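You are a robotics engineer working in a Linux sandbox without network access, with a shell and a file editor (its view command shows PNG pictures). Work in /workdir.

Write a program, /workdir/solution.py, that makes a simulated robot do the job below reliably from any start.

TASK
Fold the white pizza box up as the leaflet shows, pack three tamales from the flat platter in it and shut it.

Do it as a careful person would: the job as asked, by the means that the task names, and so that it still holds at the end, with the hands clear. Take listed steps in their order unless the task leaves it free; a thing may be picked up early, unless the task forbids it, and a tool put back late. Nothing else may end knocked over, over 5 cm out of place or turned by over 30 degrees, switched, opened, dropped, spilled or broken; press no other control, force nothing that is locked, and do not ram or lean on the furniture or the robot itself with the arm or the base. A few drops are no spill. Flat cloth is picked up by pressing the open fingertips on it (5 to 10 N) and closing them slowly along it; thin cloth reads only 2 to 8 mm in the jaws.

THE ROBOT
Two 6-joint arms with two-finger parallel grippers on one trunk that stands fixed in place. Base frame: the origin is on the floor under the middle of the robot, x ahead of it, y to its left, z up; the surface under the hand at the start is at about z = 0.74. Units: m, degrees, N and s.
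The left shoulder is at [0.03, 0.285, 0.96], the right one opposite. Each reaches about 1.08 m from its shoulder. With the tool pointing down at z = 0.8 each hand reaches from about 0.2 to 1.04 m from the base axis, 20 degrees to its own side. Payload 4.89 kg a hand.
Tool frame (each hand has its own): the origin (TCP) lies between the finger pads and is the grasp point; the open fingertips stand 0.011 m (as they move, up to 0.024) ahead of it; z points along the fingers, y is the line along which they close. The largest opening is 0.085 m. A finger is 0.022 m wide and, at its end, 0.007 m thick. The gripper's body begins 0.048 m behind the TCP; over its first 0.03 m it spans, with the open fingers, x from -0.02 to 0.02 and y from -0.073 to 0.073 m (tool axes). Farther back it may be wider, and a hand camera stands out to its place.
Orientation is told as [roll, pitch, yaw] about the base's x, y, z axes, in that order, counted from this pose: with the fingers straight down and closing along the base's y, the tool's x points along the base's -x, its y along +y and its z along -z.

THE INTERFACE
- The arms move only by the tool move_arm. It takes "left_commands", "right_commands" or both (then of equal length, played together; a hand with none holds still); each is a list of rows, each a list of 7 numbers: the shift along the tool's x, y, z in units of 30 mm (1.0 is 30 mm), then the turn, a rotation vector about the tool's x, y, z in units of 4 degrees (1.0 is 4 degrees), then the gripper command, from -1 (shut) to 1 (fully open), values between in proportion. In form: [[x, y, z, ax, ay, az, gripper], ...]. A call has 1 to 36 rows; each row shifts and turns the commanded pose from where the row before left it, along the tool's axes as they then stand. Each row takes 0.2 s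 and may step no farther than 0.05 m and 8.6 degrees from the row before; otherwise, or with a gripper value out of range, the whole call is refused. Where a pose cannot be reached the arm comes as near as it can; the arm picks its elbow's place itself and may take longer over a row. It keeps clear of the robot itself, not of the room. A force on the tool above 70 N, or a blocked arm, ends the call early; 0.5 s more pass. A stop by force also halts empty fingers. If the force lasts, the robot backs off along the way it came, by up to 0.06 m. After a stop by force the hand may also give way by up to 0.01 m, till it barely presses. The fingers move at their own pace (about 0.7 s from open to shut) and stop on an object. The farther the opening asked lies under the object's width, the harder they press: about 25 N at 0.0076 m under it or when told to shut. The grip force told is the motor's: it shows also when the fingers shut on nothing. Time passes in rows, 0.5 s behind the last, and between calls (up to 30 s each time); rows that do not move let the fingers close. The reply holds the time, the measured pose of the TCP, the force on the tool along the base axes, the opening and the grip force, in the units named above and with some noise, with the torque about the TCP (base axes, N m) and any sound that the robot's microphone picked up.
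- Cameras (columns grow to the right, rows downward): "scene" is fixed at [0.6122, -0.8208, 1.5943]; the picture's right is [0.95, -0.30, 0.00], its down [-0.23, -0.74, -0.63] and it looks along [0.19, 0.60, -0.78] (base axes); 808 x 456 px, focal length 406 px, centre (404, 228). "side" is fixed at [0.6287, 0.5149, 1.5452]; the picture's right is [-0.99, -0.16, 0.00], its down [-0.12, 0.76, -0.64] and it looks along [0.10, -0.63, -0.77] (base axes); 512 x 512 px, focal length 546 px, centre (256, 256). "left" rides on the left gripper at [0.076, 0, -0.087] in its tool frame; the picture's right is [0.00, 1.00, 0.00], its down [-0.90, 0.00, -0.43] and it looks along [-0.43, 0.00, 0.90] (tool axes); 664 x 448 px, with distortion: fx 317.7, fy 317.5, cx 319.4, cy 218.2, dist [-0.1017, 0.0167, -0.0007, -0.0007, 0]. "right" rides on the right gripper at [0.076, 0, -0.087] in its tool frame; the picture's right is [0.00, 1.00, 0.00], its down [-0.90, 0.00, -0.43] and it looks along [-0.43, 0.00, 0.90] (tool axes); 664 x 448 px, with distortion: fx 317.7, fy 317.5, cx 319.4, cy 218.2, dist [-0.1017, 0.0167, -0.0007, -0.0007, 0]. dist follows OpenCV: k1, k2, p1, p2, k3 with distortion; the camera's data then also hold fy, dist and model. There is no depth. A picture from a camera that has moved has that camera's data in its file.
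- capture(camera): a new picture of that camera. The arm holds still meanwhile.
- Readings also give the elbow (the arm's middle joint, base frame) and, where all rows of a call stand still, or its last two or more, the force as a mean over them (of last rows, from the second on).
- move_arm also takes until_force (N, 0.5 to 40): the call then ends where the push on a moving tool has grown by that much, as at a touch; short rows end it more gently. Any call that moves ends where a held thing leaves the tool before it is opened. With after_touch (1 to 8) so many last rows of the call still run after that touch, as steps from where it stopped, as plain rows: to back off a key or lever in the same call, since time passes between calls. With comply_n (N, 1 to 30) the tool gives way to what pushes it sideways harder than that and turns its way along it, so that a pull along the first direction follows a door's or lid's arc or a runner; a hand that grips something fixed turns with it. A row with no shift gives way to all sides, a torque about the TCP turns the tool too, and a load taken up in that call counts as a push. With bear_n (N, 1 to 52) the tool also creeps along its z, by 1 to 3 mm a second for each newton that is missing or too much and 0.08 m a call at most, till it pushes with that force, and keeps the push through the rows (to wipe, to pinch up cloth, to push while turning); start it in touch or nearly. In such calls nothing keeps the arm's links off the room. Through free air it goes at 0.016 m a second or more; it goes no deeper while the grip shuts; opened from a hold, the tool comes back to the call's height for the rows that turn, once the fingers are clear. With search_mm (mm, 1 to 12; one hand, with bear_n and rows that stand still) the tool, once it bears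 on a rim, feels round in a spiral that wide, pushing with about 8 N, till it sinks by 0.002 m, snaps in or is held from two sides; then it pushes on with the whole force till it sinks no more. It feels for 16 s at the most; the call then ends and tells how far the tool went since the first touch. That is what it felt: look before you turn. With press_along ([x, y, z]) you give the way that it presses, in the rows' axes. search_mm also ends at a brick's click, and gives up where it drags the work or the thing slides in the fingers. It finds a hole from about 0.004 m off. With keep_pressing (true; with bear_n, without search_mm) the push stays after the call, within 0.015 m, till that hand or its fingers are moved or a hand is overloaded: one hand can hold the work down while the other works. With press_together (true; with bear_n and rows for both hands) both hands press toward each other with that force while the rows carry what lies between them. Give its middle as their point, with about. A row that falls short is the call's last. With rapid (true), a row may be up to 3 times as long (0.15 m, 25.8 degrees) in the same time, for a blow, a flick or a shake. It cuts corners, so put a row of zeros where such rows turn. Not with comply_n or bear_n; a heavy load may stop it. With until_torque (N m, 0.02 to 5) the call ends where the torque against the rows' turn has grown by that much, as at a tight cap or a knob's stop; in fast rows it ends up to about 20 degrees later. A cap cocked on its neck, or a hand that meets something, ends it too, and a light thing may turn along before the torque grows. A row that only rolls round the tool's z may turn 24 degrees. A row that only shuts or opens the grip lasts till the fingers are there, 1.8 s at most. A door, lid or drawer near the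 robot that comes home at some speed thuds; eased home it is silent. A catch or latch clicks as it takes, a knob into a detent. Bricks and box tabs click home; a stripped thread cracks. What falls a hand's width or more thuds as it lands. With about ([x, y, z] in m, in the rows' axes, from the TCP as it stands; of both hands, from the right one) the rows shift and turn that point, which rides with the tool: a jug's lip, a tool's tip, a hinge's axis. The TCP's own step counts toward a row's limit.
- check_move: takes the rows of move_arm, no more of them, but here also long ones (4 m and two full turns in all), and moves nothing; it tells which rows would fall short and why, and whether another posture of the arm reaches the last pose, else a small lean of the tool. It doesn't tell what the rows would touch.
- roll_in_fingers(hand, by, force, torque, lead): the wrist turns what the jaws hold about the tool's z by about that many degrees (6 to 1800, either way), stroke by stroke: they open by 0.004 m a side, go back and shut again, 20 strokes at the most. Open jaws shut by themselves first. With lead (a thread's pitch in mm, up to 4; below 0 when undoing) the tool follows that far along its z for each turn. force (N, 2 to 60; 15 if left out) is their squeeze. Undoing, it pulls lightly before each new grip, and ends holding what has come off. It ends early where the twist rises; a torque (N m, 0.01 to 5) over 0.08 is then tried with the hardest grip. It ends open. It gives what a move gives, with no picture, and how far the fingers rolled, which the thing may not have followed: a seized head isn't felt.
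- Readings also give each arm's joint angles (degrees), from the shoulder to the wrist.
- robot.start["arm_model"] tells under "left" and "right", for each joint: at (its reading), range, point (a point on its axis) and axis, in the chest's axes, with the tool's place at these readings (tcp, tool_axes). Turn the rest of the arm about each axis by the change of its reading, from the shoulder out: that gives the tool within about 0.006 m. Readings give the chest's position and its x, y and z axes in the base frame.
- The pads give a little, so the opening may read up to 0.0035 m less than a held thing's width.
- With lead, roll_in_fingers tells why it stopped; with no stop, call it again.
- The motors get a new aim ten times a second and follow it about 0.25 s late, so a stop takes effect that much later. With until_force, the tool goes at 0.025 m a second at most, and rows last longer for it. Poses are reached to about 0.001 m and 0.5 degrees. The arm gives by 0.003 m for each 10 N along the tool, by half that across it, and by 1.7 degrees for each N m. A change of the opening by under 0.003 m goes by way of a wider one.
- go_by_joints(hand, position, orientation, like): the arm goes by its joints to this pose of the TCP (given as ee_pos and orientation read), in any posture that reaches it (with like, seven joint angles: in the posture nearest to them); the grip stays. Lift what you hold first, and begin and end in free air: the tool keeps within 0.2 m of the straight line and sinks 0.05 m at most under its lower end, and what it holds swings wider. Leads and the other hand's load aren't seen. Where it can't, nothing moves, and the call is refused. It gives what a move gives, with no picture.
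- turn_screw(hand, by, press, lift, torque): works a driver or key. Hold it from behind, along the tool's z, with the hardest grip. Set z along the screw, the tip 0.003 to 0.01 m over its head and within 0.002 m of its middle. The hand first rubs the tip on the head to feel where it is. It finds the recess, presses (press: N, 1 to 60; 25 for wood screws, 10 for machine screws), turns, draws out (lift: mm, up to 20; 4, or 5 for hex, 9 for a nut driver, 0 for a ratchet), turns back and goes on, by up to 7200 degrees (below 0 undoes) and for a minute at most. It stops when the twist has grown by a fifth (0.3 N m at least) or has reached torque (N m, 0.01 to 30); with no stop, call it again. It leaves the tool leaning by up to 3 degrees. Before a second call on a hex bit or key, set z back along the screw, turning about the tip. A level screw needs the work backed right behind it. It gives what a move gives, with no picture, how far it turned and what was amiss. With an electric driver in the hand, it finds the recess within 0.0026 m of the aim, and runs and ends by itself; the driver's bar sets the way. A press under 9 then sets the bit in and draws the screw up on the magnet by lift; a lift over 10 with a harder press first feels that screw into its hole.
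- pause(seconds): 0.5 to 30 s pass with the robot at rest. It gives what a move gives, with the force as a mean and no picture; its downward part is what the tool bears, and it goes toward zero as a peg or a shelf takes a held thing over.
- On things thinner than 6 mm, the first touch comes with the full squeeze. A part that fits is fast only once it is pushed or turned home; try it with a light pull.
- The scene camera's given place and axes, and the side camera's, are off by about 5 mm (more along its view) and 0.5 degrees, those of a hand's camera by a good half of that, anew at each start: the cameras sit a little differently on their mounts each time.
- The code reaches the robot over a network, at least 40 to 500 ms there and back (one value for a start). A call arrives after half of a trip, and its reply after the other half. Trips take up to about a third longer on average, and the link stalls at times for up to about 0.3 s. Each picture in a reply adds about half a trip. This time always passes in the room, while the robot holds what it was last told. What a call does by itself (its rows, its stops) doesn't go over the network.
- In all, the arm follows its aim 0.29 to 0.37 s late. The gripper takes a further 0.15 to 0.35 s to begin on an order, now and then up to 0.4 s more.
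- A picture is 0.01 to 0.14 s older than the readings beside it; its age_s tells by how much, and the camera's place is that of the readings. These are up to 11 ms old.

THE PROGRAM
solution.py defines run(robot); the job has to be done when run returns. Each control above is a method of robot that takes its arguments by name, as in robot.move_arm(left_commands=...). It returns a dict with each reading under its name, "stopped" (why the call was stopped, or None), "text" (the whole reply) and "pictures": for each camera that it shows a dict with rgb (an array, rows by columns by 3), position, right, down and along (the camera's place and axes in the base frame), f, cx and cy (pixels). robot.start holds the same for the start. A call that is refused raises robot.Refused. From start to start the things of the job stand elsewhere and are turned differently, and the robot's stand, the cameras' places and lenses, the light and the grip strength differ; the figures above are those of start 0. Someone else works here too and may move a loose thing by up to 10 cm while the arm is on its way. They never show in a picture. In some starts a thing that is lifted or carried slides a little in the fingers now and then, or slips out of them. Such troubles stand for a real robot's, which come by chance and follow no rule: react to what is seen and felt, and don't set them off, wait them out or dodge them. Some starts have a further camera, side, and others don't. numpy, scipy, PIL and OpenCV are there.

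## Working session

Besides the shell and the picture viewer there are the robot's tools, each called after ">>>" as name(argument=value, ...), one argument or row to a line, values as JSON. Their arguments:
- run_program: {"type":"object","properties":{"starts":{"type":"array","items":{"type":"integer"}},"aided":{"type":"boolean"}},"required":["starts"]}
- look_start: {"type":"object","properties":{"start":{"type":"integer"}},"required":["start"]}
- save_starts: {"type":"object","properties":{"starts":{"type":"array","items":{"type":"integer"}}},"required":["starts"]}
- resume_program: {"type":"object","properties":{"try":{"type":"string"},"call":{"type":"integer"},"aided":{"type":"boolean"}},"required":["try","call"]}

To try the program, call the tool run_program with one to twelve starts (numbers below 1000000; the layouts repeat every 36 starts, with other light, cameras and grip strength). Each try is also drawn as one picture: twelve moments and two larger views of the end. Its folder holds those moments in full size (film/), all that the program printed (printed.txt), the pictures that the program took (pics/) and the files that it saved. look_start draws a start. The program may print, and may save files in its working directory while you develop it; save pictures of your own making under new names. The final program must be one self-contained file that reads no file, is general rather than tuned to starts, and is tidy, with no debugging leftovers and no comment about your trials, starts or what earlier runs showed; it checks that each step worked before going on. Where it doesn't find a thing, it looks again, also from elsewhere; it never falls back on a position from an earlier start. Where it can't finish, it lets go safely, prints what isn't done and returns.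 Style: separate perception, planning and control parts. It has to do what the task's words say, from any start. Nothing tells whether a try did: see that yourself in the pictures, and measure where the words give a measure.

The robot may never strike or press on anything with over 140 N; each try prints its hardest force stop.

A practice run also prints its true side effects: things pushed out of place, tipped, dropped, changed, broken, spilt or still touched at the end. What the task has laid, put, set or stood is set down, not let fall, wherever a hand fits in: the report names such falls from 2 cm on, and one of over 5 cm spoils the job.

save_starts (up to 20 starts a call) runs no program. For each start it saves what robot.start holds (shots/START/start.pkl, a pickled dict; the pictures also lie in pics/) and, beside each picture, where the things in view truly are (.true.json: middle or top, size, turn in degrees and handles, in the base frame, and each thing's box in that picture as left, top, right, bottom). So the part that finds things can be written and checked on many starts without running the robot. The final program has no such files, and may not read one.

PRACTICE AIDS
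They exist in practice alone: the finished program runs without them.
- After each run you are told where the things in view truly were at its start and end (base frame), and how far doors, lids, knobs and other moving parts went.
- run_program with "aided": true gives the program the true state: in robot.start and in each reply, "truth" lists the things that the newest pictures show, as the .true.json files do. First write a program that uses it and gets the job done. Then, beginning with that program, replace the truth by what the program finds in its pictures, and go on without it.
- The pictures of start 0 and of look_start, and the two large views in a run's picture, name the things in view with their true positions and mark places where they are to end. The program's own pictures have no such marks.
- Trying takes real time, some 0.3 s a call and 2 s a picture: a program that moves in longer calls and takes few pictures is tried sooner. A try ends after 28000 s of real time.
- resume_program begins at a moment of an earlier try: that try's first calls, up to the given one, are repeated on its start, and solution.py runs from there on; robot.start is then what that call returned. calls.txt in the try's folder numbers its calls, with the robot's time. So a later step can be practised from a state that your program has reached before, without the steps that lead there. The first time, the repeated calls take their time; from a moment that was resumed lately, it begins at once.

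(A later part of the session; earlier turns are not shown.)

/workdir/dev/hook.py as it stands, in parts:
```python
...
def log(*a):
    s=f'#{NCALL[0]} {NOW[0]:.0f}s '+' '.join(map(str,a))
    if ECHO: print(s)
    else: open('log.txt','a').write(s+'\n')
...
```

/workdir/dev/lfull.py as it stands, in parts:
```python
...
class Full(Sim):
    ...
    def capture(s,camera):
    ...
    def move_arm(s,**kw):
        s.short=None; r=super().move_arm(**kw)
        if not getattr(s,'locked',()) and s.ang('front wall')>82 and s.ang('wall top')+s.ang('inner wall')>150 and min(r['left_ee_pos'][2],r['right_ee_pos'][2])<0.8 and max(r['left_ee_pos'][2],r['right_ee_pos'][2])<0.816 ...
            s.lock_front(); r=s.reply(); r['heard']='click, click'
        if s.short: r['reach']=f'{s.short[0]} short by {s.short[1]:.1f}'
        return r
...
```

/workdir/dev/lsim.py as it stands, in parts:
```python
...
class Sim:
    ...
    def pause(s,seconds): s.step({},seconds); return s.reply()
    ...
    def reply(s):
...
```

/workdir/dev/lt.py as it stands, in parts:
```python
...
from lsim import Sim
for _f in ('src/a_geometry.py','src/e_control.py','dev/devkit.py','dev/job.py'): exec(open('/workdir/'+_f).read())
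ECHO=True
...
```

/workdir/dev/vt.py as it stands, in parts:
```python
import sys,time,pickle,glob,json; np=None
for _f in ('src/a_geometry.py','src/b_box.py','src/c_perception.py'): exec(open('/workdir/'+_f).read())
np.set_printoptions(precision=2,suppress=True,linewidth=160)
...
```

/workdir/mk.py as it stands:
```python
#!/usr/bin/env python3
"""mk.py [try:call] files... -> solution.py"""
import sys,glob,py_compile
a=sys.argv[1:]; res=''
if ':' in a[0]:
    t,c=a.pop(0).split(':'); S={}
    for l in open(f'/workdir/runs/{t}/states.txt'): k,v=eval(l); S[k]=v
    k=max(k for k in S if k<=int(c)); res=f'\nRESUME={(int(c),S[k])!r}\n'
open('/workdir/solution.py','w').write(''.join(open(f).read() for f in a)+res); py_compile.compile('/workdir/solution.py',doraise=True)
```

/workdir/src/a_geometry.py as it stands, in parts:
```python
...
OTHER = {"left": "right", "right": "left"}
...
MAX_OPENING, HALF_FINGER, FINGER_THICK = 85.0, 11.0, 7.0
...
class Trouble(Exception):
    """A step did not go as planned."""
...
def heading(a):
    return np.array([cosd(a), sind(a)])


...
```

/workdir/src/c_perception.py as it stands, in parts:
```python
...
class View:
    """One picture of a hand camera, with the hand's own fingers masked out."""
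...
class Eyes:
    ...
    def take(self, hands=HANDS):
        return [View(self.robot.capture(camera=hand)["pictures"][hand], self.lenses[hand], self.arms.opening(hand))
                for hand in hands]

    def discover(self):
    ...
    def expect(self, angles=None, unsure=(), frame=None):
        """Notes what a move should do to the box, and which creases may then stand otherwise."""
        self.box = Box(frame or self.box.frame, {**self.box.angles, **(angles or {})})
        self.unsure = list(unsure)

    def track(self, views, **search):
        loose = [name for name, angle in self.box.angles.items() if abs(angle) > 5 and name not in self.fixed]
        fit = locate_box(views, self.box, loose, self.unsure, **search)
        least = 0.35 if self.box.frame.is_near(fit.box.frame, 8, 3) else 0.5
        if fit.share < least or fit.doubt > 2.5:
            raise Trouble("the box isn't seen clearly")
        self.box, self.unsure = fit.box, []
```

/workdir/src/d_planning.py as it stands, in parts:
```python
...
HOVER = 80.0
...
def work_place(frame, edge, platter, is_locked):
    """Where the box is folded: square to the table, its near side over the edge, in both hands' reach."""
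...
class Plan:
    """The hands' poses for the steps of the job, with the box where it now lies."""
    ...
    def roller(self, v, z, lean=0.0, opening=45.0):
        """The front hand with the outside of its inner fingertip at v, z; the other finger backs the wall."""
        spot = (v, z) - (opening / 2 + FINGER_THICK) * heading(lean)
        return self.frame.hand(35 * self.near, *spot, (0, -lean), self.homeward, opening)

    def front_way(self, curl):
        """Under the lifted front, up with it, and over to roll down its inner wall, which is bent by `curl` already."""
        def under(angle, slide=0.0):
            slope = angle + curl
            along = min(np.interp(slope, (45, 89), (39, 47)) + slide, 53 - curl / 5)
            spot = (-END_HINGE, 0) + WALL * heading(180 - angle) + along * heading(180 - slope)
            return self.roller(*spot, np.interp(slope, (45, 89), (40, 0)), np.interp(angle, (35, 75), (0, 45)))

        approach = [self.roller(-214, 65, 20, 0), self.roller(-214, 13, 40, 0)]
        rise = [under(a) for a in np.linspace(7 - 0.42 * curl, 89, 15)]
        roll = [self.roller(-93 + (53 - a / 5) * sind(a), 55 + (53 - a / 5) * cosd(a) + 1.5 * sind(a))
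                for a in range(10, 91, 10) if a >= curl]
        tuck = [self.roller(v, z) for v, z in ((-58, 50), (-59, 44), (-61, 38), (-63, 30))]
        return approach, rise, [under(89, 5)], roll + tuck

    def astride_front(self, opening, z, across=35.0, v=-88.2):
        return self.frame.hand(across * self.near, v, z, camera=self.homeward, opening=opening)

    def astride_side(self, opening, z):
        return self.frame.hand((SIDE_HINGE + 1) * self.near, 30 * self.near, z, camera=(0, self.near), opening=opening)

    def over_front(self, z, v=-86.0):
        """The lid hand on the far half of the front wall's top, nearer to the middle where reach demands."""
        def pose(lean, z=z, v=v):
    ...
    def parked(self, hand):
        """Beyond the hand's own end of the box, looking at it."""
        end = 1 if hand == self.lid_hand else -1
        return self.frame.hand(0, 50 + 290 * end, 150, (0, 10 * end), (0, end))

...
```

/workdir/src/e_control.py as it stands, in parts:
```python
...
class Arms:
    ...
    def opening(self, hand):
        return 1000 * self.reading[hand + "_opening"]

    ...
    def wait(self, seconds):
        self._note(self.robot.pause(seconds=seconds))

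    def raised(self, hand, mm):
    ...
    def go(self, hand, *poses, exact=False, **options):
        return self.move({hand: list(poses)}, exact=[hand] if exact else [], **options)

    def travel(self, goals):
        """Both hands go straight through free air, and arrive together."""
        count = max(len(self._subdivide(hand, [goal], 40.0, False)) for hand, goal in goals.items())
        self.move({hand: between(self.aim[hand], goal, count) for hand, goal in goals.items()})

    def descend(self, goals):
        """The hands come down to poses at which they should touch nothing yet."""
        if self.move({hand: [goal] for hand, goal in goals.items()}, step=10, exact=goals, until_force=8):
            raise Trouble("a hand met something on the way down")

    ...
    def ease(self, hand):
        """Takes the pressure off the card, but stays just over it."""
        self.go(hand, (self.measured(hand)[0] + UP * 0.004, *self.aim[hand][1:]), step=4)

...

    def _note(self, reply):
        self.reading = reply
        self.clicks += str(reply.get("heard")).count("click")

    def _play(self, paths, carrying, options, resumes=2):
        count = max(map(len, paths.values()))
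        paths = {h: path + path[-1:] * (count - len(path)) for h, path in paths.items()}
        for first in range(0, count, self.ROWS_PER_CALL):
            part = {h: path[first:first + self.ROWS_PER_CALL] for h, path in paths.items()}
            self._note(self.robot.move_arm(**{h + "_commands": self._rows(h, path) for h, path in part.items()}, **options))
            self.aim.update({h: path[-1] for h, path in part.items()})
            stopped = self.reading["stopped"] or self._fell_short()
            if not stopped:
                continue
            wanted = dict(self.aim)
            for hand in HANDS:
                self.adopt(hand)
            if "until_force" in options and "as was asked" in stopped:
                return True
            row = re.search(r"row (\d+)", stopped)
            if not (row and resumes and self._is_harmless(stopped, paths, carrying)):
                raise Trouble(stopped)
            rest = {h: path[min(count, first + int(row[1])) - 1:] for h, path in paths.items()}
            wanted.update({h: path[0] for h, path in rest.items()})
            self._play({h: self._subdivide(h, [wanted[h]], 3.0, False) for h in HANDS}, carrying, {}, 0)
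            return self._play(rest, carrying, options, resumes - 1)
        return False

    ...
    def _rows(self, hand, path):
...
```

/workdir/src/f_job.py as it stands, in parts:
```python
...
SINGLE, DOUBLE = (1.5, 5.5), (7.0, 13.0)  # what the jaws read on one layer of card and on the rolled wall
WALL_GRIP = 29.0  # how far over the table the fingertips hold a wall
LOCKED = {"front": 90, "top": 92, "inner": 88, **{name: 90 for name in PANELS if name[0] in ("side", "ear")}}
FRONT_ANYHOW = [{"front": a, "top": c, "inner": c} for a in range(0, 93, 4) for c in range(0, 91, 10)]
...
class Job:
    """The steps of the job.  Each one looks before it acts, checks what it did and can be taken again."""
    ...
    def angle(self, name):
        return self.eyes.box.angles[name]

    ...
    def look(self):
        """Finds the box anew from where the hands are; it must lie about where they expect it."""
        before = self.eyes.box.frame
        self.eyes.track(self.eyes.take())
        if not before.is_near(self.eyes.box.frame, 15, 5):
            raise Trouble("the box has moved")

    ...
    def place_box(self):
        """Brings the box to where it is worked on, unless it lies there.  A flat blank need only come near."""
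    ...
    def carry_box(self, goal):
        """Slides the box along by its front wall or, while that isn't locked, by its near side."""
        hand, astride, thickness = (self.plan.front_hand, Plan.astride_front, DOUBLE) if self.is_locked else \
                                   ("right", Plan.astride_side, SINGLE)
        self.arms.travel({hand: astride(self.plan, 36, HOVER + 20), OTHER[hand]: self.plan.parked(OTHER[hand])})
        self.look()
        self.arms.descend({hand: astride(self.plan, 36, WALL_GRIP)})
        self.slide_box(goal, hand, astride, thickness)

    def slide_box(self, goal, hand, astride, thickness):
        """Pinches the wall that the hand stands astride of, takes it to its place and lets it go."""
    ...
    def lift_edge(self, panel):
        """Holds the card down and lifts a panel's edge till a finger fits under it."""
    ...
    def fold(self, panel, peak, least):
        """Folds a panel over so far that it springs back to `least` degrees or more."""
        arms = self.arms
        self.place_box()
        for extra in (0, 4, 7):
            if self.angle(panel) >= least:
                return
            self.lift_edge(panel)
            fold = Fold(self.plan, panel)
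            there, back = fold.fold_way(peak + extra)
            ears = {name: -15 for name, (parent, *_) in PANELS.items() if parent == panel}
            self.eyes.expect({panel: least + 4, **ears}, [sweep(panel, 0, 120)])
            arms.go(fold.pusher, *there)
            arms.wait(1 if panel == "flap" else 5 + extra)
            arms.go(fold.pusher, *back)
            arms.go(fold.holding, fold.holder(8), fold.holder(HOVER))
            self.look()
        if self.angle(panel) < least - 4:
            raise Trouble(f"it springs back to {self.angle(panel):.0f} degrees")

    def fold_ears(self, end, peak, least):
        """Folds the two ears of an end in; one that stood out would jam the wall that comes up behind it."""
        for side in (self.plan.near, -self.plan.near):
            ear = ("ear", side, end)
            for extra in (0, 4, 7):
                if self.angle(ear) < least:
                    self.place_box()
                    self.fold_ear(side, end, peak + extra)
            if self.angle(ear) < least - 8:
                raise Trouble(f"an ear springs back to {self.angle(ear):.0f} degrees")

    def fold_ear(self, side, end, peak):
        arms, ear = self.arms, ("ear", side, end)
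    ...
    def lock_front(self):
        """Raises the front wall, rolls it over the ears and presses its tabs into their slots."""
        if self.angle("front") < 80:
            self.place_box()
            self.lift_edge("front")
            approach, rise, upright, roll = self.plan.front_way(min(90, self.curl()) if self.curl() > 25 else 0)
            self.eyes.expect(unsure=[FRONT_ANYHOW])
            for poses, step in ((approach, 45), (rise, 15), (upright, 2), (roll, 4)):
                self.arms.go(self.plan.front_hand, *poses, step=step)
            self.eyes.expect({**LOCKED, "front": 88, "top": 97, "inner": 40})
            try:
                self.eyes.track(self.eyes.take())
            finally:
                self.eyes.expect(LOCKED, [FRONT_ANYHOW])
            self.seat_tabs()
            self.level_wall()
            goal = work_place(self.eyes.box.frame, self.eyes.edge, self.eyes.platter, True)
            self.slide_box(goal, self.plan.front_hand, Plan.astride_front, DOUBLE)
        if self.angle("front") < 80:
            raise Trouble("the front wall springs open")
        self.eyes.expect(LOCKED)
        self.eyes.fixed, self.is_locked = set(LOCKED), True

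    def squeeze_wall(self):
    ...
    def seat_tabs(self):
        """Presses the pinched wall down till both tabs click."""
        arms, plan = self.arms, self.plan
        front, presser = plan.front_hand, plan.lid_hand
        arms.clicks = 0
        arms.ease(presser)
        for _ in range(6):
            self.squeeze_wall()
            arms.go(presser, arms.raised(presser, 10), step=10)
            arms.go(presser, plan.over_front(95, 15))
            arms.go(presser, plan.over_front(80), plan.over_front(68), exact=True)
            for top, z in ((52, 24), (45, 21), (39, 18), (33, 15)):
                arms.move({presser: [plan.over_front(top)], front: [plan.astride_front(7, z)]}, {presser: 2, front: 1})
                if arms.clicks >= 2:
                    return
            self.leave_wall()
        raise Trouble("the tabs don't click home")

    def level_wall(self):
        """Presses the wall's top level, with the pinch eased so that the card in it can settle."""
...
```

```bash
cd /workdir && python3 - <<'E'
def edit(p,pairs):
    s=open(p).read()
    for a,b in pairs:
        assert s.count(a)==1,(a,s.count(a)); s=s.replace(a,b)
    open(p,'w').write(s)
edit('src/c_perception.py',[('''        return [View(self.robot.capture(camera=hand)["pictures"][hand], self.lenses[hand], self.arms.opening(hand))
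                for hand in hands]
''','''        replies = {hand: self.arms.listen(self.robot.capture(camera=hand)) for hand in hands}
        return [View(reply["pictures"][hand], self.lenses[hand], self.arms.opening(hand)) for hand, reply in replies.items()]
''')])
edit('src/e_control.py',[('''        self._note(self.robot.pause(seconds=seconds))
''','''        self.reading = self.listen(self.robot.pause(seconds=seconds))

    def listen(self, reply):
        """Counts the clicks that a reply tells of, and hands it on."""
        self.clicks += str(reply.get("heard")).count("click")
        return reply
'''),('''    def _note(self, reply):
        self.reading = reply
        self.clicks += str(reply.get("heard")).count("click")

''',''),('''            self._note(self.robot.move_arm(**{h + "_commands": self._rows(h, path) for h, path in part.items()}, **options))
''','''            commands = {h + "_commands": self._rows(h, path) for h, path in part.items()}
            self.reading = self.listen(self.robot.move_arm(**commands, **options))
''')])
edit('src/d_planning.py',[('''        return approach, rise, [under(89, 5)], roll + tuck
''','''        return approach, rise, [under(89, 5)], roll + tuck

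    def curled_front_way(self):
        """The same for a front that has sprung back half rolled: the outer finger stands it up."""
        def backing(v, z, lean, opening=45.0):
            return self.roller(*((v, z) + (opening + FINGER_THICK) * heading(lean)), lean, opening)

        return ([backing(-200, 65, 42), backing(-175, 30, 42)], [backing(-100, 32, 42)], [backing(-93, 33, 42)],
                [backing(-94, 33, 25, 38), backing(-97, 31, 10, 33), backing(-99, 30, 0, 30)])
''')])
edit('src/f_job.py',[('''        self.arms.travel({hand: astride(self.plan, 36, HOVER + 20), OTHER[hand]: self.plan.parked(OTHER[hand])})
        self.look()
        self.arms.descend({hand: astride(self.plan, 36, WALL_GRIP)})
        self.slide_box(goal, hand, astride, thickness)
''','''        self.straddle(hand, astride)
        self.slide_box(goal, hand, astride, thickness)

    def straddle(self, hand, astride):
        self.arms.travel({hand: astride(self.plan, 36, HOVER + 20), OTHER[hand]: self.plan.parked(OTHER[hand])})
        self.look()
        self.arms.descend({hand: astride(self.plan, 36, WALL_GRIP)})
'''),('''        if self.angle("front") < 80:
            self.place_box()
            self.lift_edge("front")
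            approach, rise, upright, roll = self.plan.front_way(min(90, self.curl()) if self.curl() > 25 else 0)
            self.eyes.expect(unsure=[FRONT_ANYHOW])
            for poses, step in ((approach, 45), (rise, 15), (upright, 2), (roll, 4)):
                self.arms.go(self.plan.front_hand, *poses, step=step)
            self.eyes.expect({**LOCKED, "front": 88, "top": 97, "inner": 40})
            try:
                self.eyes.track(self.eyes.take())
            finally:
                self.eyes.expect(LOCKED, [FRONT_ANYHOW])
            self.seat_tabs()
            self.level_wall()
            goal = work_place(self.eyes.box.frame, self.eyes.edge, self.eyes.platter, True)
            self.slide_box(goal, self.plan.front_hand, Plan.astride_front, DOUBLE)
        if self.angle("front") < 80:
            raise Trouble("the front wall springs open")
        self.eyes.expect(LOCKED)
        self.eyes.fixed, self.is_locked = set(LOCKED), True
''','''        self.place_box()
        if self.angle("front") < 80:
            self.roll_front()
        else:
            self.straddle(self.plan.front_hand, Plan.astride_front)
        self.eyes.expect(LOCKED, [FRONT_ANYHOW])
        self.seat_tabs()
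        self.level_wall()
        goal = work_place(self.eyes.box.frame, self.eyes.edge, self.eyes.platter, True)
        self.slide_box(goal, self.plan.front_hand, Plan.astride_front, DOUBLE)
        if self.angle("front") < 80:
            raise Trouble("the front wall springs open")
        self.eyes.expect(LOCKED)
        self.eyes.fixed, self.is_locked = set(LOCKED), True

    def roll_front(self):
        self.lift_edge("front")
        plan, curl = self.plan, self.curl()
        ways = plan.curled_front_way() if curl > 60 else plan.front_way(curl if curl > 25 else 0)
        self.arms.clicks = 0
        self.eyes.expect(unsure=[FRONT_ANYHOW])
        for poses, step in zip(ways, (45, 15, 2, 4)):
            self.arms.go(plan.front_hand, *poses, step=step)
        self.eyes.expect({**LOCKED, "front": 88, "top": 97, "inner": 40})
        try:
            self.eyes.track(self.eyes.take())
        finally:
            self.eyes.expect(LOCKED, [FRONT_ANYHOW])
'''),('''        arms.clicks = 0
        arms.ease(presser)''','''        arms.ease(presser)'''),
('''        self.place_box()
        if self.angle("front") < 80:
            self.roll_front()
        else:
            self.straddle(self.plan.front_hand, Plan.astride_front)
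        self.eyes.expect(LOCKED, [FRONT_ANYHOW])
''','''        self.place_box()
        if self.angle("front") < 80:
            self.roll_front()
        else:
            self.straddle(self.plan.front_hand, Plan.astride_front)
            self.eyes.expect(LOCKED, [FRONT_ANYHOW])
''')])
E
cat > dev/faults2.py <<'E'


# ---- injected faults (development only)
FIRED=set()
def once(key):
    if key not in FIRED:
        FIRED.add(key); raise Trouble('injected '+key)
MODE=[0]
_fw=Plan.front_way
def fw(s,curl):
    a,b,c,d=_fw(s,curl)
    return (a,b,c,d[:(5,7,9,13)[MODE[0]]]) if 'roll' not in FIRED else (a,b,c,d)
Plan.front_way=fw
_rf=Job.roll_front
def rf(s):
    MODE[0]=int(s.robot.start['left_ee_pos'][0]*10000)%4; log('mode',MODE[0])
    try: _rf(s)
    finally: once('roll')
Job.roll_front=rf
_sq=Job.squeeze_wall
def sq(s): _sq(s); once('squeeze')
Job.squeeze_wall=sq
_steps=Job.steps
Job.steps=lambda s:_steps(s)[:6]
E
./mk.py src/*.py dev/hook.py dev/faults2.py
```

```text
(no output)
```

>>> run_program(
  starts=[2377,2340,2621,2414,2451],
  aided=true,
)

```text
start 2377: the program ran to its end; ended at 460 s after 225 calls; force stops 0; side effects: none; picture: runs/049_start2377/film.png
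truly, at the start (base frame, m): white pizza box middle [0.76, -0.084, 0.741], turned 160.0 degrees; tamale middle [0.881, 0.356, 0.759], turned -50.0 degrees; white pizza box inside top [0.759, -0.085, 0.743], turned 160.0 degrees; tamale middle [0.76, 0.267, 0.759], turned -51.0 degrees; tamale middle [0.82, 0.311, 0.759], turned -56.0 degrees; white pizza box right back ear middle [0.614, -0.156, 0.741], turned to 0.0 degrees (shut 90.0, open 0.0); white pizza box right lid wing middle [0.583, -0.269, 0.741], turned to 0.0 degrees (shut 90.0, open 0.0); white pizza box right side middle [0.654, -0.045, 0.741], turned to -0.0 degrees (shut 90.0, open 0.0); white pizza box back wall middle [0.72, -0.195, 0.741], turned to -0.0 degrees (shut 90.0, open 0.0); white pizza box lid middle [0.681, -0.301, 0.741], turned to 0.0 degrees (shut 90.0, open 0.0); flat platter middle [0.82, 0.311, 0.744], turned -54.0 degrees; white pizza box lid flap middle [0.644, -0.403, 0.741], turned to 0.0 degrees (shut 90.0, open 0.0); white pizza box right front ear middle [0.694, 0.065, 0.741], turned to -0.0 degrees (shut 90.0, open 0.0); white pizza box left back ear middle [0.826, -0.233, 0.741], turned to 0.0 degrees (shut 90.0, open 0.0); white pizza box left lid wing middle [0.777, -0.339, 0.741], turned to 0.0 degrees (shut 90.0, open 0.0); white pizza box front wall middle [0.8, 0.028, 0.741], turned to -0.0 degrees (shut 90.0, open 0.0)
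truly, at the end (base frame, m): white pizza box middle [0.714, -0.08, 0.741], turned -180.0 degrees; tamale middle [0.881, 0.356, 0.759], turned -50.0 degrees; white pizza box inside top [0.714, -0.082, 0.743], turned -180.0 degrees; tamale middle [0.76, 0.267, 0.759], turned -51.0 degrees; tamale middle [0.82, 0.311, 0.759], turned -56.0 degrees; white pizza box wall top middle [0.714, 0.008, 0.794], turned to 90.6 degrees (shut 90.0, open 0.0); white pizza box right front ear middle [0.656, 0.008, 0.768], turned to 89.6 degrees (shut 90.0, open 0.0); white pizza box front wall middle [0.714, 0.012, 0.768], turned to 89.5 degrees (shut 90.0, open 0.0); white pizza box inner wall middle [0.714, 0.005, 0.768], turned to 88.6 degrees (shut 90.0, open 0.0); white pizza box lid flap middle [0.715, -0.42, 0.742], turned to 0.1 degrees (shut 90.0, open 0.0); white pizza box left front ear middle [0.771, 0.009, 0.768], turned to 89.6 degrees (shut 90.0, open 0.0); white pizza box right side middle [0.627, -0.08, 0.768], turned to 89.4 degrees (shut 90.0, open 0.0); white pizza box right lid wing middle [0.612, -0.315, 0.742], turned to 0.2 degrees (shut 90.0, open 0.0); white pizza box lid middle [0.715, -0.311, 0.741], turned to -0.0 degrees (shut 90.0, open 0.0); flat platter middle [0.82, 0.311, 0.744], turned -54.0 degrees; white pizza box left side middle [0.801, -0.08, 0.768], turned to 89.4 degrees (shut 90.0, open 0.0)
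truly, parts that move: white pizza box right back ear turns from 90 (shut) to 0 (open) degrees: 0 at the start, -55.6 to 160.7 on the way, 92.4 at the end; white pizza box right lid wing turns from 90 (shut) to 0 (open) degrees: 0 at the start, 0 to 0.3 on the way, 0.2 at the end; white pizza box right side turns from 90 (shut) to 0 (open) degrees: -0 at the start, -0 to 154 on the way, 89.4 at the end; white pizza box back wall turns from 90 (shut) to 0 (open) degrees: -0 at the start, -1.2 to 2.3 on the way, -0 at the end; white pizza box lid turns from 90 (shut) to 0 (open) degrees: 0 at the start, -0.2 to 0.2 on the way, -0 at the end; white pizza box lid flap turns from 90 (shut) to 0 (open) degrees: 0 at the start, 0 to 0.2 on the way, 0.1 at the end; white pizza box right front ear turns from 90 (shut) to 0 (open) degrees: -0 at the start, -55.6 to 158.4 on the way, 89.6 at the end; white pizza box left back ear turns from 90 (shut) to 0 (open) degrees: 0 at the start, -27.9 to 161 on the way, 93.2 at the end
Trouble in locking the front wall: injected roll
Trouble in locking the front wall: injected squeeze
The box is folded, packed and shut.

start 2340: the program ran to its end; ended at 433 s after 208 calls; force stops 0; side effects: none; picture: runs/049_start2340/film.png
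truly, at the start (base frame, m): white pizza box middle [0.751, -0.256, 0.741], turned -171.0 degrees; tamale middle [0.725, 0.112, 0.759], turned 137.0 degrees; white pizza box inside top [0.751, -0.258, 0.743], turned -171.0 degrees; tamale middle [0.835, 0.214, 0.759], turned 136.0 degrees; tamale middle [0.78, 0.163, 0.759], turned 131.0 degrees; white pizza box right side middle [0.639, -0.274, 0.741], turned to 0.0 degrees (shut 90.0, open 0.0); white pizza box right back ear middle [0.657, -0.39, 0.741], turned to 0.0 degrees (shut 90.0, open 0.0); white pizza box back wall middle [0.769, -0.373, 0.741], turned to -0.0 degrees (shut 90.0, open 0.0); white pizza box right front ear middle [0.621, -0.158, 0.741], turned to -0.0 degrees (shut 90.0, open 0.0); white pizza box front wall middle [0.733, -0.139, 0.741], turned to -0.0 degrees (shut 90.0, open 0.0); white pizza box right lid wing middle [0.686, -0.504, 0.741], turned to 0.0 degrees (shut 90.0, open 0.0); white pizza box wall top middle [0.728, -0.11, 0.741], turned to -0.0 degrees (shut 90.0, open 0.0); white pizza box left side middle [0.863, -0.239, 0.741], turned to 0.0 degrees (shut 90.0, open 0.0); white pizza box lid middle [0.787, -0.485, 0.741], turned to 0.0 degrees (shut 90.0, open 0.0); white pizza box inner wall middle [0.724, -0.081, 0.741], turned to -0.0 degrees (shut 90.0, open 0.0); white pizza box left back ear middle [0.881, -0.355, 0.741], turned to 0.0 degrees (shut 90.0, open 0.0)
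truly, at the end (base frame, m): white pizza box middle [0.665, -0.104, 0.742], turned -180.0 degrees; tamale middle [0.725, 0.112, 0.759], turned 137.0 degrees; white pizza box inside top [0.665, -0.106, 0.743], turned -180.0 degrees; tamale middle [0.835, 0.214, 0.759], turned 136.0 degrees; tamale middle [0.78, 0.163, 0.759], turned 131.0 degrees; white pizza box wall top middle [0.665, -0.016, 0.794], turned to 92.8 degrees (shut 90.0, open 0.0); white pizza box front wall middle [0.665, -0.012, 0.768], turned to 89.5 degrees (shut 90.0, open 0.0); white pizza box lid flap middle [0.666, -0.444, 0.742], turned to 0.5 degrees (shut 90.0, open 0.0); white pizza box inner wall middle [0.665, -0.02, 0.768], turned to 86.5 degrees (shut 90.0, open 0.0); flat platter middle [0.78, 0.163, 0.744], turned 133.0 degrees; white pizza box right front ear middle [0.608, -0.016, 0.768], turned to 89.6 degrees (shut 90.0, open 0.0); white pizza box left front ear middle [0.722, -0.016, 0.768], turned to 89.6 degrees (shut 90.0, open 0.0); white pizza box lid middle [0.665, -0.336, 0.741], turned to 0.1 degrees (shut 90.0, open 0.0); white pizza box right lid wing middle [0.563, -0.339, 0.742], turned to 0.4 degrees (shut 90.0, open 0.0); white pizza box left lid wing middle [0.768, -0.339, 0.742], turned to 0.4 degrees (shut 90.0, open 0.0); white pizza box right side middle [0.579, -0.104, 0.768], turned to 89.7 degrees (shut 90.0, open 0.0)
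truly, parts that move: white pizza box right side turns from 90 (shut) to 0 (open) degrees: 0 at the start, 0 to 153.9 on the way, 89.7 at the end; white pizza box right back ear turns from 90 (shut) to 0 (open) degrees: 0 at the start, -55.3 to 162.6 on the way, 93.2 at the end; white pizza box back wall turns from 90 (shut) to 0 (open) degrees: -0 at the start, -0.9 to 2.3 on the way, -0 at the end; white pizza box right front ear turns from 90 (shut) to 0 (open) degrees: -0 at the start, -55.3 to 157.6 on the way, 89.6 at the end; white pizza box front wall turns from 90 (shut) to 0 (open) degrees: -0 at the start, -0 to 89.9 on the way, 89.5 at the end; white pizza box right lid wing turns from 90 (shut) to 0 (open) degrees: 0 at the start, 0 to 0.5 on the way, 0.4 at the end; white pizza box wall top turns from 90 (shut) to 0 (open) degrees: -0 at the start, -0 to 97.4 on the way, 92.8 at the end; white pizza box left side turns from 90 (shut) to 0 (open) degrees: 0 at the start, 0 to 146.9 on the way, 89.7 at the end
Trouble in locking the front wall: injected roll
Trouble in locking the front wall: injected squeeze
The box is folded, packed and shut.

start 2621: the program ran to its end; ended at 482 s after 216 calls; force stops 0; side effects: none; picture: runs/049_start2621/film.png
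truly, at the start (base frame, m): white pizza box middle [0.754, -0.199, 0.741], turned 0.0 degrees; tamale middle [0.956, 0.242, 0.759], turned 88.0 degrees; white pizza box inside top [0.754, -0.197, 0.743], turned 0.0 degrees; tamale middle [0.881, 0.249, 0.759], turned 83.0 degrees; tamale middle [0.806, 0.256, 0.759], turned 89.0 degrees; white pizza box front wall middle [0.753, -0.317, 0.741], turned to -0.0 degrees (shut 90.0, open 0.0); white pizza box wall top middle [0.753, -0.347, 0.741], turned to -0.0 degrees (shut 90.0, open 0.0); white pizza box inner wall middle [0.753, -0.376, 0.741], turned to -0.0 degrees (shut 90.0, open 0.0); white pizza box left front ear middle [0.64, -0.316, 0.741], turned to -0.0 degrees (shut 90.0, open 0.0); white pizza box left side middle [0.64, -0.198, 0.741], turned to -0.0 degrees (shut 90.0, open 0.0); white pizza box right front ear middle [0.866, -0.317, 0.741], turned to -0.0 degrees (shut 90.0, open 0.0); white pizza box right side middle [0.867, -0.199, 0.741], turned to 0.0 degrees (shut 90.0, open 0.0); white pizza box back wall middle [0.754, -0.08, 0.741], turned to -0.0 degrees (shut 90.0, open 0.0); white pizza box left back ear middle [0.641, -0.081, 0.741], turned to 0.0 degrees (shut 90.0, open 0.0); white pizza box right back ear middle [0.867, -0.082, 0.741], turned to 0.0 degrees (shut 90.0, open 0.0); white pizza box lid flap middle [0.755, 0.141, 0.741], turned to 0.0 degrees (shut 90.0, open 0.0)
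truly, at the end (base frame, m): white pizza box middle [0.717, -0.234, 0.741], turned 0.0 degrees; tamale middle [0.956, 0.242, 0.759], turned 88.0 degrees; white pizza box inside top [0.717, -0.233, 0.743], turned 0.0 degrees; tamale middle [0.881, 0.249, 0.759], turned 83.0 degrees; tamale middle [0.806, 0.256, 0.759], turned 89.0 degrees; white pizza box wall top middle [0.717, -0.323, 0.795], turned to 89.4 degrees (shut 90.0, open 0.0); white pizza box left front ear middle [0.659, -0.323, 0.768], turned to 89.6 degrees (shut 90.0, open 0.0); white pizza box front wall middle [0.717, -0.326, 0.768], turned to 89.5 degrees (shut 90.0, open 0.0); white pizza box inner wall middle [0.717, -0.319, 0.768], turned to 89.9 degrees (shut 90.0, open 0.0); white pizza box right front ear middle [0.774, -0.323, 0.768], turned to 89.6 degrees (shut 90.0, open 0.0); white pizza box lid flap middle [0.716, 0.105, 0.742], turned to 0.0 degrees (shut 90.0, open 0.0); white pizza box left side middle [0.63, -0.234, 0.768], turned to 89.4 degrees (shut 90.0, open 0.0); white pizza box right side middle [0.803, -0.234, 0.768], turned to 89.2 degrees (shut 90.0, open 0.0); white pizza box left lid wing middle [0.614, 0.0, 0.742], turned to 0.1 degrees (shut 90.0, open 0.0); white pizza box lid middle [0.716, -0.003, 0.742], turned to -0.0 degrees (shut 90.0, open 0.0); white pizza box left back ear middle [0.659, -0.147, 0.768], turned to 92.0 degrees (shut 90.0, open 0.0)
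truly, parts that move: white pizza box front wall turns from 90 (shut) to 0 (open) degrees: -0 at the start, -0 to 90.7 on the way, 89.5 at the end; white pizza box wall top turns from 90 (shut) to 0 (open) degrees: -0 at the start, -0 to 97.4 on the way, 89.4 at the end; white pizza box inner wall turns from 90 (shut) to 0 (open) degrees: -0 at the start, -1.6 to 109.3 on the way, 89.9 at the end; white pizza box left front ear turns from 90 (shut) to 0 (open) degrees: -0 at the start, -54.6 to 158.3 on the way, 89.6 at the end; white pizza box left side turns from 90 (shut) to 0 (open) degrees: -0 at the start, -0 to 153.7 on the way, 89.4 at the end; white pizza box right front ear turns from 90 (shut) to 0 (open) degrees: -0 at the start, -27.9 to 157.8 on the way, 89.6 at the end; white pizza box right side turns from 90 (shut) to 0 (open) degrees: 0 at the start, 0 to 146.9 on the way, 89.2 at the end; white pizza box back wall turns from 90 (shut) to 0 (open) degrees: -0 at the start, -2.1 to 2.3 on the way, -0.1 at the end
Trouble in locking the front wall: injected roll
Trouble in locking the front wall: injected squeeze
The box is folded, packed and shut.

start 2414: the program ran to its end; ended at 420 s after 209 calls; force stops 0; side effects: none; picture: runs/049_start2414/film.png
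truly, at the start (base frame, m): white pizza box middle [0.845, -0.123, 0.741], turned 146.0 degrees; tamale middle [0.917, 0.254, 0.759], turned 141.0 degrees; white pizza box inside top [0.845, -0.124, 0.743], turned 146.0 degrees; tamale middle [0.867, 0.198, 0.759], turned 136.0 degrees; tamale middle [0.818, 0.142, 0.759], turned 142.0 degrees; white pizza box right back ear middle [0.686, -0.157, 0.741], turned to 0.0 degrees (shut 90.0, open 0.0); white pizza box right lid wing middle [0.629, -0.259, 0.741], turned to 0.0 degrees (shut 90.0, open 0.0); white pizza box back wall middle [0.779, -0.221, 0.741], turned to -0.0 degrees (shut 90.0, open 0.0); white pizza box right side middle [0.752, -0.059, 0.741], turned to 0.0 degrees (shut 90.0, open 0.0); white pizza box lid middle [0.716, -0.314, 0.741], turned to -0.0 degrees (shut 90.0, open 0.0); white pizza box lid flap middle [0.655, -0.404, 0.741], turned to 0.0 degrees (shut 90.0, open 0.0); white pizza box left lid wing middle [0.799, -0.375, 0.741], turned to 0.0 degrees (shut 90.0, open 0.0); white pizza box left back ear middle [0.873, -0.283, 0.741], turned to 0.0 degrees (shut 90.0, open 0.0); white pizza box right front ear middle [0.818, 0.038, 0.741], turned to -0.0 degrees (shut 90.0, open 0.0); white pizza box left side middle [0.939, -0.186, 0.741], turned to -0.0 degrees (shut 90.0, open 0.0); white pizza box front wall middle [0.912, -0.025, 0.741], turned to -0.0 degrees (shut 90.0, open 0.0)
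truly, at the end (base frame, m): white pizza box middle [0.762, -0.081, 0.742], turned 180.0 degrees; tamale middle [0.917, 0.254, 0.759], turned 141.0 degrees; white pizza box inside top [0.762, -0.083, 0.743], turned 180.0 degrees; tamale middle [0.867, 0.198, 0.759], turned 136.0 degrees; tamale middle [0.818, 0.142, 0.759], turned 142.0 degrees; white pizza box wall top middle [0.763, 0.008, 0.794], turned to 91.8 degrees (shut 90.0, open 0.0); white pizza box right front ear middle [0.705, 0.008, 0.768], turned to 89.6 degrees (shut 90.0, open 0.0); white pizza box front wall middle [0.763, 0.011, 0.768], turned to 89.5 degrees (shut 90.0, open 0.0); white pizza box inner wall middle [0.763, 0.004, 0.768], turned to 87.5 degrees (shut 90.0, open 0.0); white pizza box lid flap middle [0.761, -0.42, 0.742], turned to 0.2 degrees (shut 90.0, open 0.0); white pizza box left front ear middle [0.82, 0.007, 0.768], turned to 89.6 degrees (shut 90.0, open 0.0); white pizza box right side middle [0.676, -0.081, 0.768], turned to 89.6 degrees (shut 90.0, open 0.0); white pizza box right lid wing middle [0.659, -0.315, 0.742], turned to 0.3 degrees (shut 90.0, open 0.0); flat platter middle [0.867, 0.198, 0.744], turned 138.0 degrees; white pizza box lid middle [0.762, -0.312, 0.741], turned to 0.0 degrees (shut 90.0, open 0.0); white pizza box left side middle [0.849, -0.081, 0.768], turned to 89.6 degrees (shut 90.0, open 0.0)
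truly, parts that move: white pizza box right back ear turns from 90 (shut) to 0 (open) degrees: 0 at the start, -56.5 to 158.8 on the way, 90.9 at the end; white pizza box right lid wing turns from 90 (shut) to 0 (open) degrees: 0 at the start, 0 to 0.3 on the way, 0.3 at the end; white pizza box back wall turns from 90 (shut) to 0 (open) degrees: -0 at the start, -1.2 to 1.7 on the way, 0.1 at the end; white pizza box right side turns from 90 (shut) to 0 (open) degrees: 0 at the start, 0 to 154.3 on the way, 89.6 at the end; white pizza box lid turns from 90 (shut) to 0 (open) degrees: -0 at the start, -0.1 to 0.3 on the way, 0 at the end; white pizza box lid flap turns from 90 (shut) to 0 (open) degrees: 0 at the start, 0 to 0.3 on the way, 0.2 at the end; white pizza box left lid wing turns from 90 (shut) to 0 (open) degrees: 0 at the start, 0 to 0.3 on the way, 0.3 at the end; white pizza box left back ear turns from 90 (shut) to 0 (open) degrees: 0 at the start, -26.9 to 160.8 on the way, 93.1 at the end
Trouble in locking the front wall: injected roll
Trouble in locking the front wall: injected squeeze
The box is folded, packed and shut.

start 2451: the program ran to its end; ended at 522 s after 224 calls; force stops 0; side effects: none; picture: runs/049_start2451/film.png
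truly, at the start (base frame, m): white pizza box middle [0.781, -0.102, 0.741], turned 146.0 degrees; tamale middle [0.78, 0.176, 0.759], turned 115.0 degrees; white pizza box inside top [0.78, -0.104, 0.743], turned 146.0 degrees; tamale middle [0.92, 0.229, 0.759], turned 114.0 degrees; tamale middle [0.85, 0.202, 0.759], turned 109.0 degrees; white pizza box right back ear middle [0.622, -0.135, 0.741], turned to 0.0 degrees (shut 90.0, open 0.0); white pizza box right lid wing middle [0.564, -0.238, 0.741], turned to 0.0 degrees (shut 90.0, open 0.0); white pizza box back wall middle [0.715, -0.2, 0.741], turned to -0.0 degrees (shut 90.0, open 0.0); white pizza box right side middle [0.688, -0.038, 0.741], turned to 0.0 degrees (shut 90.0, open 0.0); white pizza box lid middle [0.651, -0.293, 0.741], turned to -0.0 degrees (shut 90.0, open 0.0); flat platter middle [0.85, 0.202, 0.744], turned 111.0 degrees; white pizza box lid flap middle [0.589, -0.382, 0.741], turned to 0.0 degrees (shut 90.0, open 0.0); white pizza box right front ear middle [0.755, 0.059, 0.741], turned to -0.0 degrees (shut 90.0, open 0.0); white pizza box left back ear middle [0.808, -0.263, 0.741], turned to 0.0 degrees (shut 90.0, open 0.0); white pizza box left lid wing middle [0.733, -0.354, 0.741], turned to 0.0 degrees (shut 90.0, open 0.0); white pizza box left side middle [0.875, -0.166, 0.741], turned to -0.0 degrees (shut 90.0, open 0.0)
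truly, at the end (base frame, m): white pizza box middle [0.717, -0.08, 0.742], turned 180.0 degrees; tamale middle [0.78, 0.176, 0.759], turned 115.0 degrees; white pizza box inside top [0.717, -0.081, 0.743], turned 180.0 degrees; tamale middle [0.92, 0.229, 0.759], turned 114.0 degrees; tamale middle [0.85, 0.202, 0.759], turned 109.0 degrees; white pizza box wall top middle [0.717, 0.009, 0.794], turned to 91.8 degrees (shut 90.0, open 0.0); white pizza box right front ear middle [0.659, 0.009, 0.768], turned to 89.6 degrees (shut 90.0, open 0.0); white pizza box front wall middle [0.717, 0.012, 0.768], turned to 89.5 degrees (shut 90.0, open 0.0); white pizza box inner wall middle [0.717, 0.005, 0.768], turned to 87.4 degrees (shut 90.0, open 0.0); white pizza box lid flap middle [0.716, -0.419, 0.742], turned to 0.3 degrees (shut 90.0, open 0.0); white pizza box left front ear middle [0.774, 0.009, 0.768], turned to 89.6 degrees (shut 90.0, open 0.0); white pizza box right side middle [0.63, -0.079, 0.768], turned to 89.6 degrees (shut 90.0, open 0.0); flat platter middle [0.85, 0.202, 0.744], turned 111.0 degrees; white pizza box right lid wing middle [0.613, -0.314, 0.742], turned to 0.3 degrees (shut 90.0, open 0.0); white pizza box lid middle [0.716, -0.311, 0.741], turned to 0.0 degrees (shut 90.0, open 0.0); white pizza box left side middle [0.803, -0.08, 0.768], turned to 89.6 degrees (shut 90.0, open 0.0)
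truly, parts that move: white pizza box right back ear turns from 90 (shut) to 0 (open) degrees: 0 at the start, -53 to 162.2 on the way, 94.4 at the end; white pizza box right lid wing turns from 90 (shut) to 0 (open) degrees: 0 at the start, 0 to 0.4 on the way, 0.3 at the end; white pizza box back wall turns from 90 (shut) to 0 (open) degrees: -0 at the start, -1.3 to 2.3 on the way, -0 at the end; white pizza box right side turns from 90 (shut) to 0 (open) degrees: 0 at the start, 0 to 153.3 on the way, 89.6 at the end; white pizza box lid turns from 90 (shut) to 0 (open) degrees: -0 at the start, -0.1 to 0.5 on the way, 0 at the end; white pizza box lid flap turns from 90 (shut) to 0 (open) degrees: 0 at the start, 0 to 0.4 on the way, 0.3 at the end; white pizza box right front ear turns from 90 (shut) to 0 (open) degrees: -0 at the start, -53.1 to 157.2 on the way, 89.6 at the end; white pizza box left back ear turns from 90 (shut) to 0 (open) degrees: 0 at the start, -29.9 to 158.6 on the way, 91.5 at the end
Trouble in locking the front wall: injected roll
Trouble in locking the front wall: injected squeeze
The box is folded, packed and shut.
```

```bash
cd /workdir && for t in runs/049_*; do echo $t; awk '/locking/{f=1} f' $t/log.txt | grep -E "mode|TROUBLE|click|stopped" | sed -E 's/[SE][+-]+=[-0-9]+ ?//g' | cut -c1-120; awk '/TROUBLE/{f=1;next} f&&/look/{print "     then:",$0; f=0}' $t/log.txt | cut -c1-130; python3 - "$t" <<'E'
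import re,sys,numpy as np
m=0;w=None
for l in open(sys.argv[1]+'/moves.txt'):
    for f in re.findall(r'F(\[[^\]]*\])',l):
        n=np.linalg.norm(eval(f))
        if n>m: m,w=n,l[:8]
print('   max force',round(m),w)
E
done
./mk.py src/*.py && grep -c "injected\|TRUTH\|pickle\|open(" solution.py; diff old/solution_039.py solution.py; python3 -m pyflakes solution.py 2>&1 | head
```

```text
runs/049_start2340
#120 224s mode 3
#147 290s TROUBLE injected roll | 667,-210,179 top=97 front=88 inner=41 
#154 303s mode 3
#164 333s {'stopped': 'stopped in row 7 (left hand): the held thing left the tool; the commanded pose is now the measure
#172 352s TROUBLE injected squeeze | 668,-211,180 inner=104 front=90 top=70 back=2
#193 401s {'heard': 'click, click'}
     then: #154 303s look 666,-212,180 err[0.3, 0.7, -0.0] n425 s0.88 d0.4 front=47(49) top=58(51) inner=39(18)
     then: #180 367s look 667,-211,180 err[0.2, 0.7, 0.1] n376 s0.97 d0.3 front=88(90) top=26(70) inner=40(105)
   max force 31 #166 336
runs/049_start2377
#119 221s mode 3
#145 284s TROUBLE injected roll | 715,-168,179 top=97 front=88 inner=43 
#152 296s mode 3
#169 343s TROUBLE injected squeeze | 715,-166,-180 inner=93 top=77 front=89 back=2 
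#177 357s mode 3
#210 429s {'heard': 'click, click'}
     then: #152 296s look 712,-168,-180 err[1.5, -0.5, 0.8] n429 s0.85 d0.4 front=48(50) top=60(50) inner=37(20)
     then: #177 357s look 714,-162,-180 err[0.8, -0.4, 0.5] n374 s0.81 d0.5 front=50(51) top=58(56) inner=61(50) E++=97(93)
   max force 45 #201 412
runs/049_start2414
#130 234s mode 2
#148 276s TROUBLE injected roll | 764,-173,179 top=77 inner=14 front=86 
#155 290s mode 2
#166 319s {'stopped': 'stopped in row 7 (left hand): the held thing left the tool; the commanded pose is now the measure
#173 339s TROUBLE injected squeeze | 766,-174,180 inner=110 front=90 top=70 
#194 387s {'heard': 'click, click'}
     then: #155 290s look 765,-175,179 err[-0.8, 0.8, 0.2] n407 s0.86 d0.4 front=47(49) top=56(39) inner=46(2)
     then: #181 353s look 766,-175,-180 err[-0.0, 1.3, 0.4] n359 s0.95 d0.4 front=90(90) top=65(75) inner=59(104)
   max force 30 #198 396
runs/049_start2451
#139 294s mode 0
#158 342s TROUBLE injected roll | 717,-168,180 inner=12 top=33 front=91 
#165 358s mode 0
#181 415s TROUBLE injected squeeze | 719,-165,179 top=78 inner=91 front=89 back=2
#189 432s mode 0
#209 487s {'heard': 'click, click'}
     then: #165 358s look 716,-170,180 err[0.7, -0.1, -0.2] n473 s0.94 d0.3 front=46(49) top=12(14) inner=7(1)
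     then: #189 432s look 717,-162,179 err[1.2, -0.4, 0.0] n373 s0.81 d0.4 front=51(51) top=60(56) inner=43(50)
   max force 29 #146 312
runs/049_start2621
#113 228s mode 1
#137 286s TROUBLE injected roll | 712,-245,3 inner=13 top=52 front=91 
#144 300s mode 1
#161 358s TROUBLE injected squeeze | 713,-248,3 top=80 inner=88 front=89 back=2 
#177 390s mode 1
#201 446s {'heard': 'click, click'}
     then: #144 300s look 712,-242,3 err[0.2, -0.3, -0.2] n510 s0.87 d0.3 front=52(49) top=12(25) inner=9(1) E+-=97(92)
     then: #168 371s look 713,-251,3 err[0.4, 0.0, -0.0] n458 s0.78 d0.4 front=49(51) top=86(56) inner=79(48)
   max force 28 #201 446
0
515,516c515,516
<         return [View(self.robot.capture(camera=hand)["pictures"][hand], self.lenses[hand], self.arms.opening(hand))
<                 for hand in hands]
---
>         replies = {hand: self.arms.listen(self.robot.capture(camera=hand)) for hand in hands}
>         return [View(reply["pictures"][hand], self.lenses[hand], self.arms.opening(hand)) for hand, reply in replies.items()]
704a705,712
>     def curled_front_way(self):
>         """The same for a front that has sprung back half rolled: the outer finger stands it up."""
>         def backing(v, z, lean, opening=45.0):
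>             return self.roller(*((v, z) + (opening + FINGER_THICK) * heading(lean)), lean, opening)
> 
>         return ([backing(-200, 65, 42), backing(-175, 30, 42)], [backing(-100, 32, 42)], [backing(-93, 33, 42)],
>                 [backing(-94, 33, 25, 38), backing(-97, 31, 10, 33), backing(-99, 30, 0, 30)])
> 
862c870,875
<         self._note(self.robot.pause(seconds=seconds))
---
>         self.reading = self.listen(self.robot.pause(seconds=seconds))
> 
>     def listen(self, reply):
>         """Counts the clicks that a reply tells of, and hands it on."""
>         self.clicks += str(reply.get("heard")).count("click")
>         return reply
909,912d921
<     def _note(self, reply):
<         self.reading = reply
<         self.clicks += str(reply.get("heard")).count("click")
< 
918c927,928
<             self._note(self.robot.move_arm(**{h + "_commands": self._rows(h, path) for h, path in part.items()}, **options))
---
>             commands = {h + "_commands": self._rows(h, path) for h, path in part.items()}
>             self.reading = self.listen(self.robot.move_arm(**commands, **options))
1048,1049d1057
<         for hand in HANDS:
<             arms.adopt(hand)
1062c1070
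<         arms.move({hand: way_out(hand, arms.aim[hand]) for hand in HANDS})
---
>         arms.move({hand: way_out(hand, arms.aim[hand]) for hand in HANDS}, exact=HANDS)
1146a1155,1158
>         self.straddle(hand, astride)
>         self.slide_box(goal, hand, astride, thickness)
> 
>     def straddle(self, hand, astride):
1150d1161
<         self.slide_box(goal, hand, astride, thickness)
1186c1197
<         for _ in range(4):
---
>         for _ in range(6):
1188c1199
<                 return
---
>                 break
1196c1207,1208
<         raise Trouble("the edge doesn't lift")
---
>         if not self.is_lifted(panel):
>             raise Trouble("the edge doesn't lift")
1247a1260
>         self.place_box()
1249,1263c1262,1269
<             self.place_box()
<             self.lift_edge("front")
<             approach, rise, upright, roll = self.plan.front_way(min(90, self.curl()) if self.curl() > 25 else 0)
<             self.eyes.expect(unsure=[FRONT_ANYHOW])
<             for poses, step in ((approach, 45), (rise, 15), (upright, 2), (roll, 4)):
<                 self.arms.go(self.plan.front_hand, *poses, step=step)
<             self.eyes.expect({**LOCKED, "front": 88, "top": 97, "inner": 40})
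<             try:
<                 self.eyes.track(self.eyes.take())
<             finally:
<                 self.eyes.expect(LOCKED, [FRONT_ANYHOW])
<             self.seat_tabs()
<             self.level_wall()
<             goal = work_place(self.eyes.box.frame, self.eyes.edge, self.eyes.platter, True)
<             self.slide_box(goal, self.plan.front_hand, Plan.astride_front, DOUBLE)
---
>             self.roll_front()
>         else:
>             self.straddle(self.plan.front_hand, Plan.astride_front)
>             self.eyes.expect(LOCKED, [FRONT_ANYHOW])
>         self.seat_tabs()
>         self.level_wall()
>         goal = work_place(self.eyes.box.frame, self.eyes.edge, self.eyes.platter, True)
>         self.slide_box(goal, self.plan.front_hand, Plan.astride_front, DOUBLE)
1268a1275,1288
>     def roll_front(self):
>         self.lift_edge("front")
>         plan, curl = self.plan, self.curl()
>         ways = plan.curled_front_way() if curl > 60 else plan.front_way(curl if curl > 25 else 0)
>         self.arms.clicks = 0
>         self.eyes.expect(unsure=[FRONT_ANYHOW])
>         for poses, step in zip(ways, (45, 15, 2, 4)):
>             self.arms.go(plan.front_hand, *poses, step=step)
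>         self.eyes.expect({**LOCKED, "front": 88, "top": 97, "inner": 40})
>         try:
>             self.eyes.track(self.eyes.take())
>         finally:
>             self.eyes.expect(LOCKED, [FRONT_ANYHOW])
> 
1284d1303
<         arms.clicks = 0
1286c1305
<         for _ in range(3):
---
>         for _ in range(6):
1303a1323,1324
>         missing = (28 - arms.force(plan.lid_hand)[2]) / arms.STIFFNESS
>         arms.go(plan.lid_hand, plan.over_front(42 - np.clip(missing, 0, 7)), step=2)
python3.13: No module named pyflakes
```

```bash
cd /workdir && cp solution.py old/solution_050.py && cp -r src old/src_050 && python3 -c "
import glob
used={int(t.split('start')[1]) for t in glob.glob('runs/*_start*')}
for r in (range(24,36),range(0,12),range(12,24)):
    s=[3600+37*k for k in r]; print(s,[x for x in s if x in used])"
```

```text
[4488, 4525, 4562, 4599, 4636, 4673, 4710, 4747, 4784, 4821, 4858, 4895] []
[3600, 3637, 3674, 3711, 3748, 3785, 3822, 3859, 3896, 3933, 3970, 4007] []
[4044, 4081, 4118, 4155, 4192, 4229, 4266, 4303, 4340, 4377, 4414, 4451] []
```

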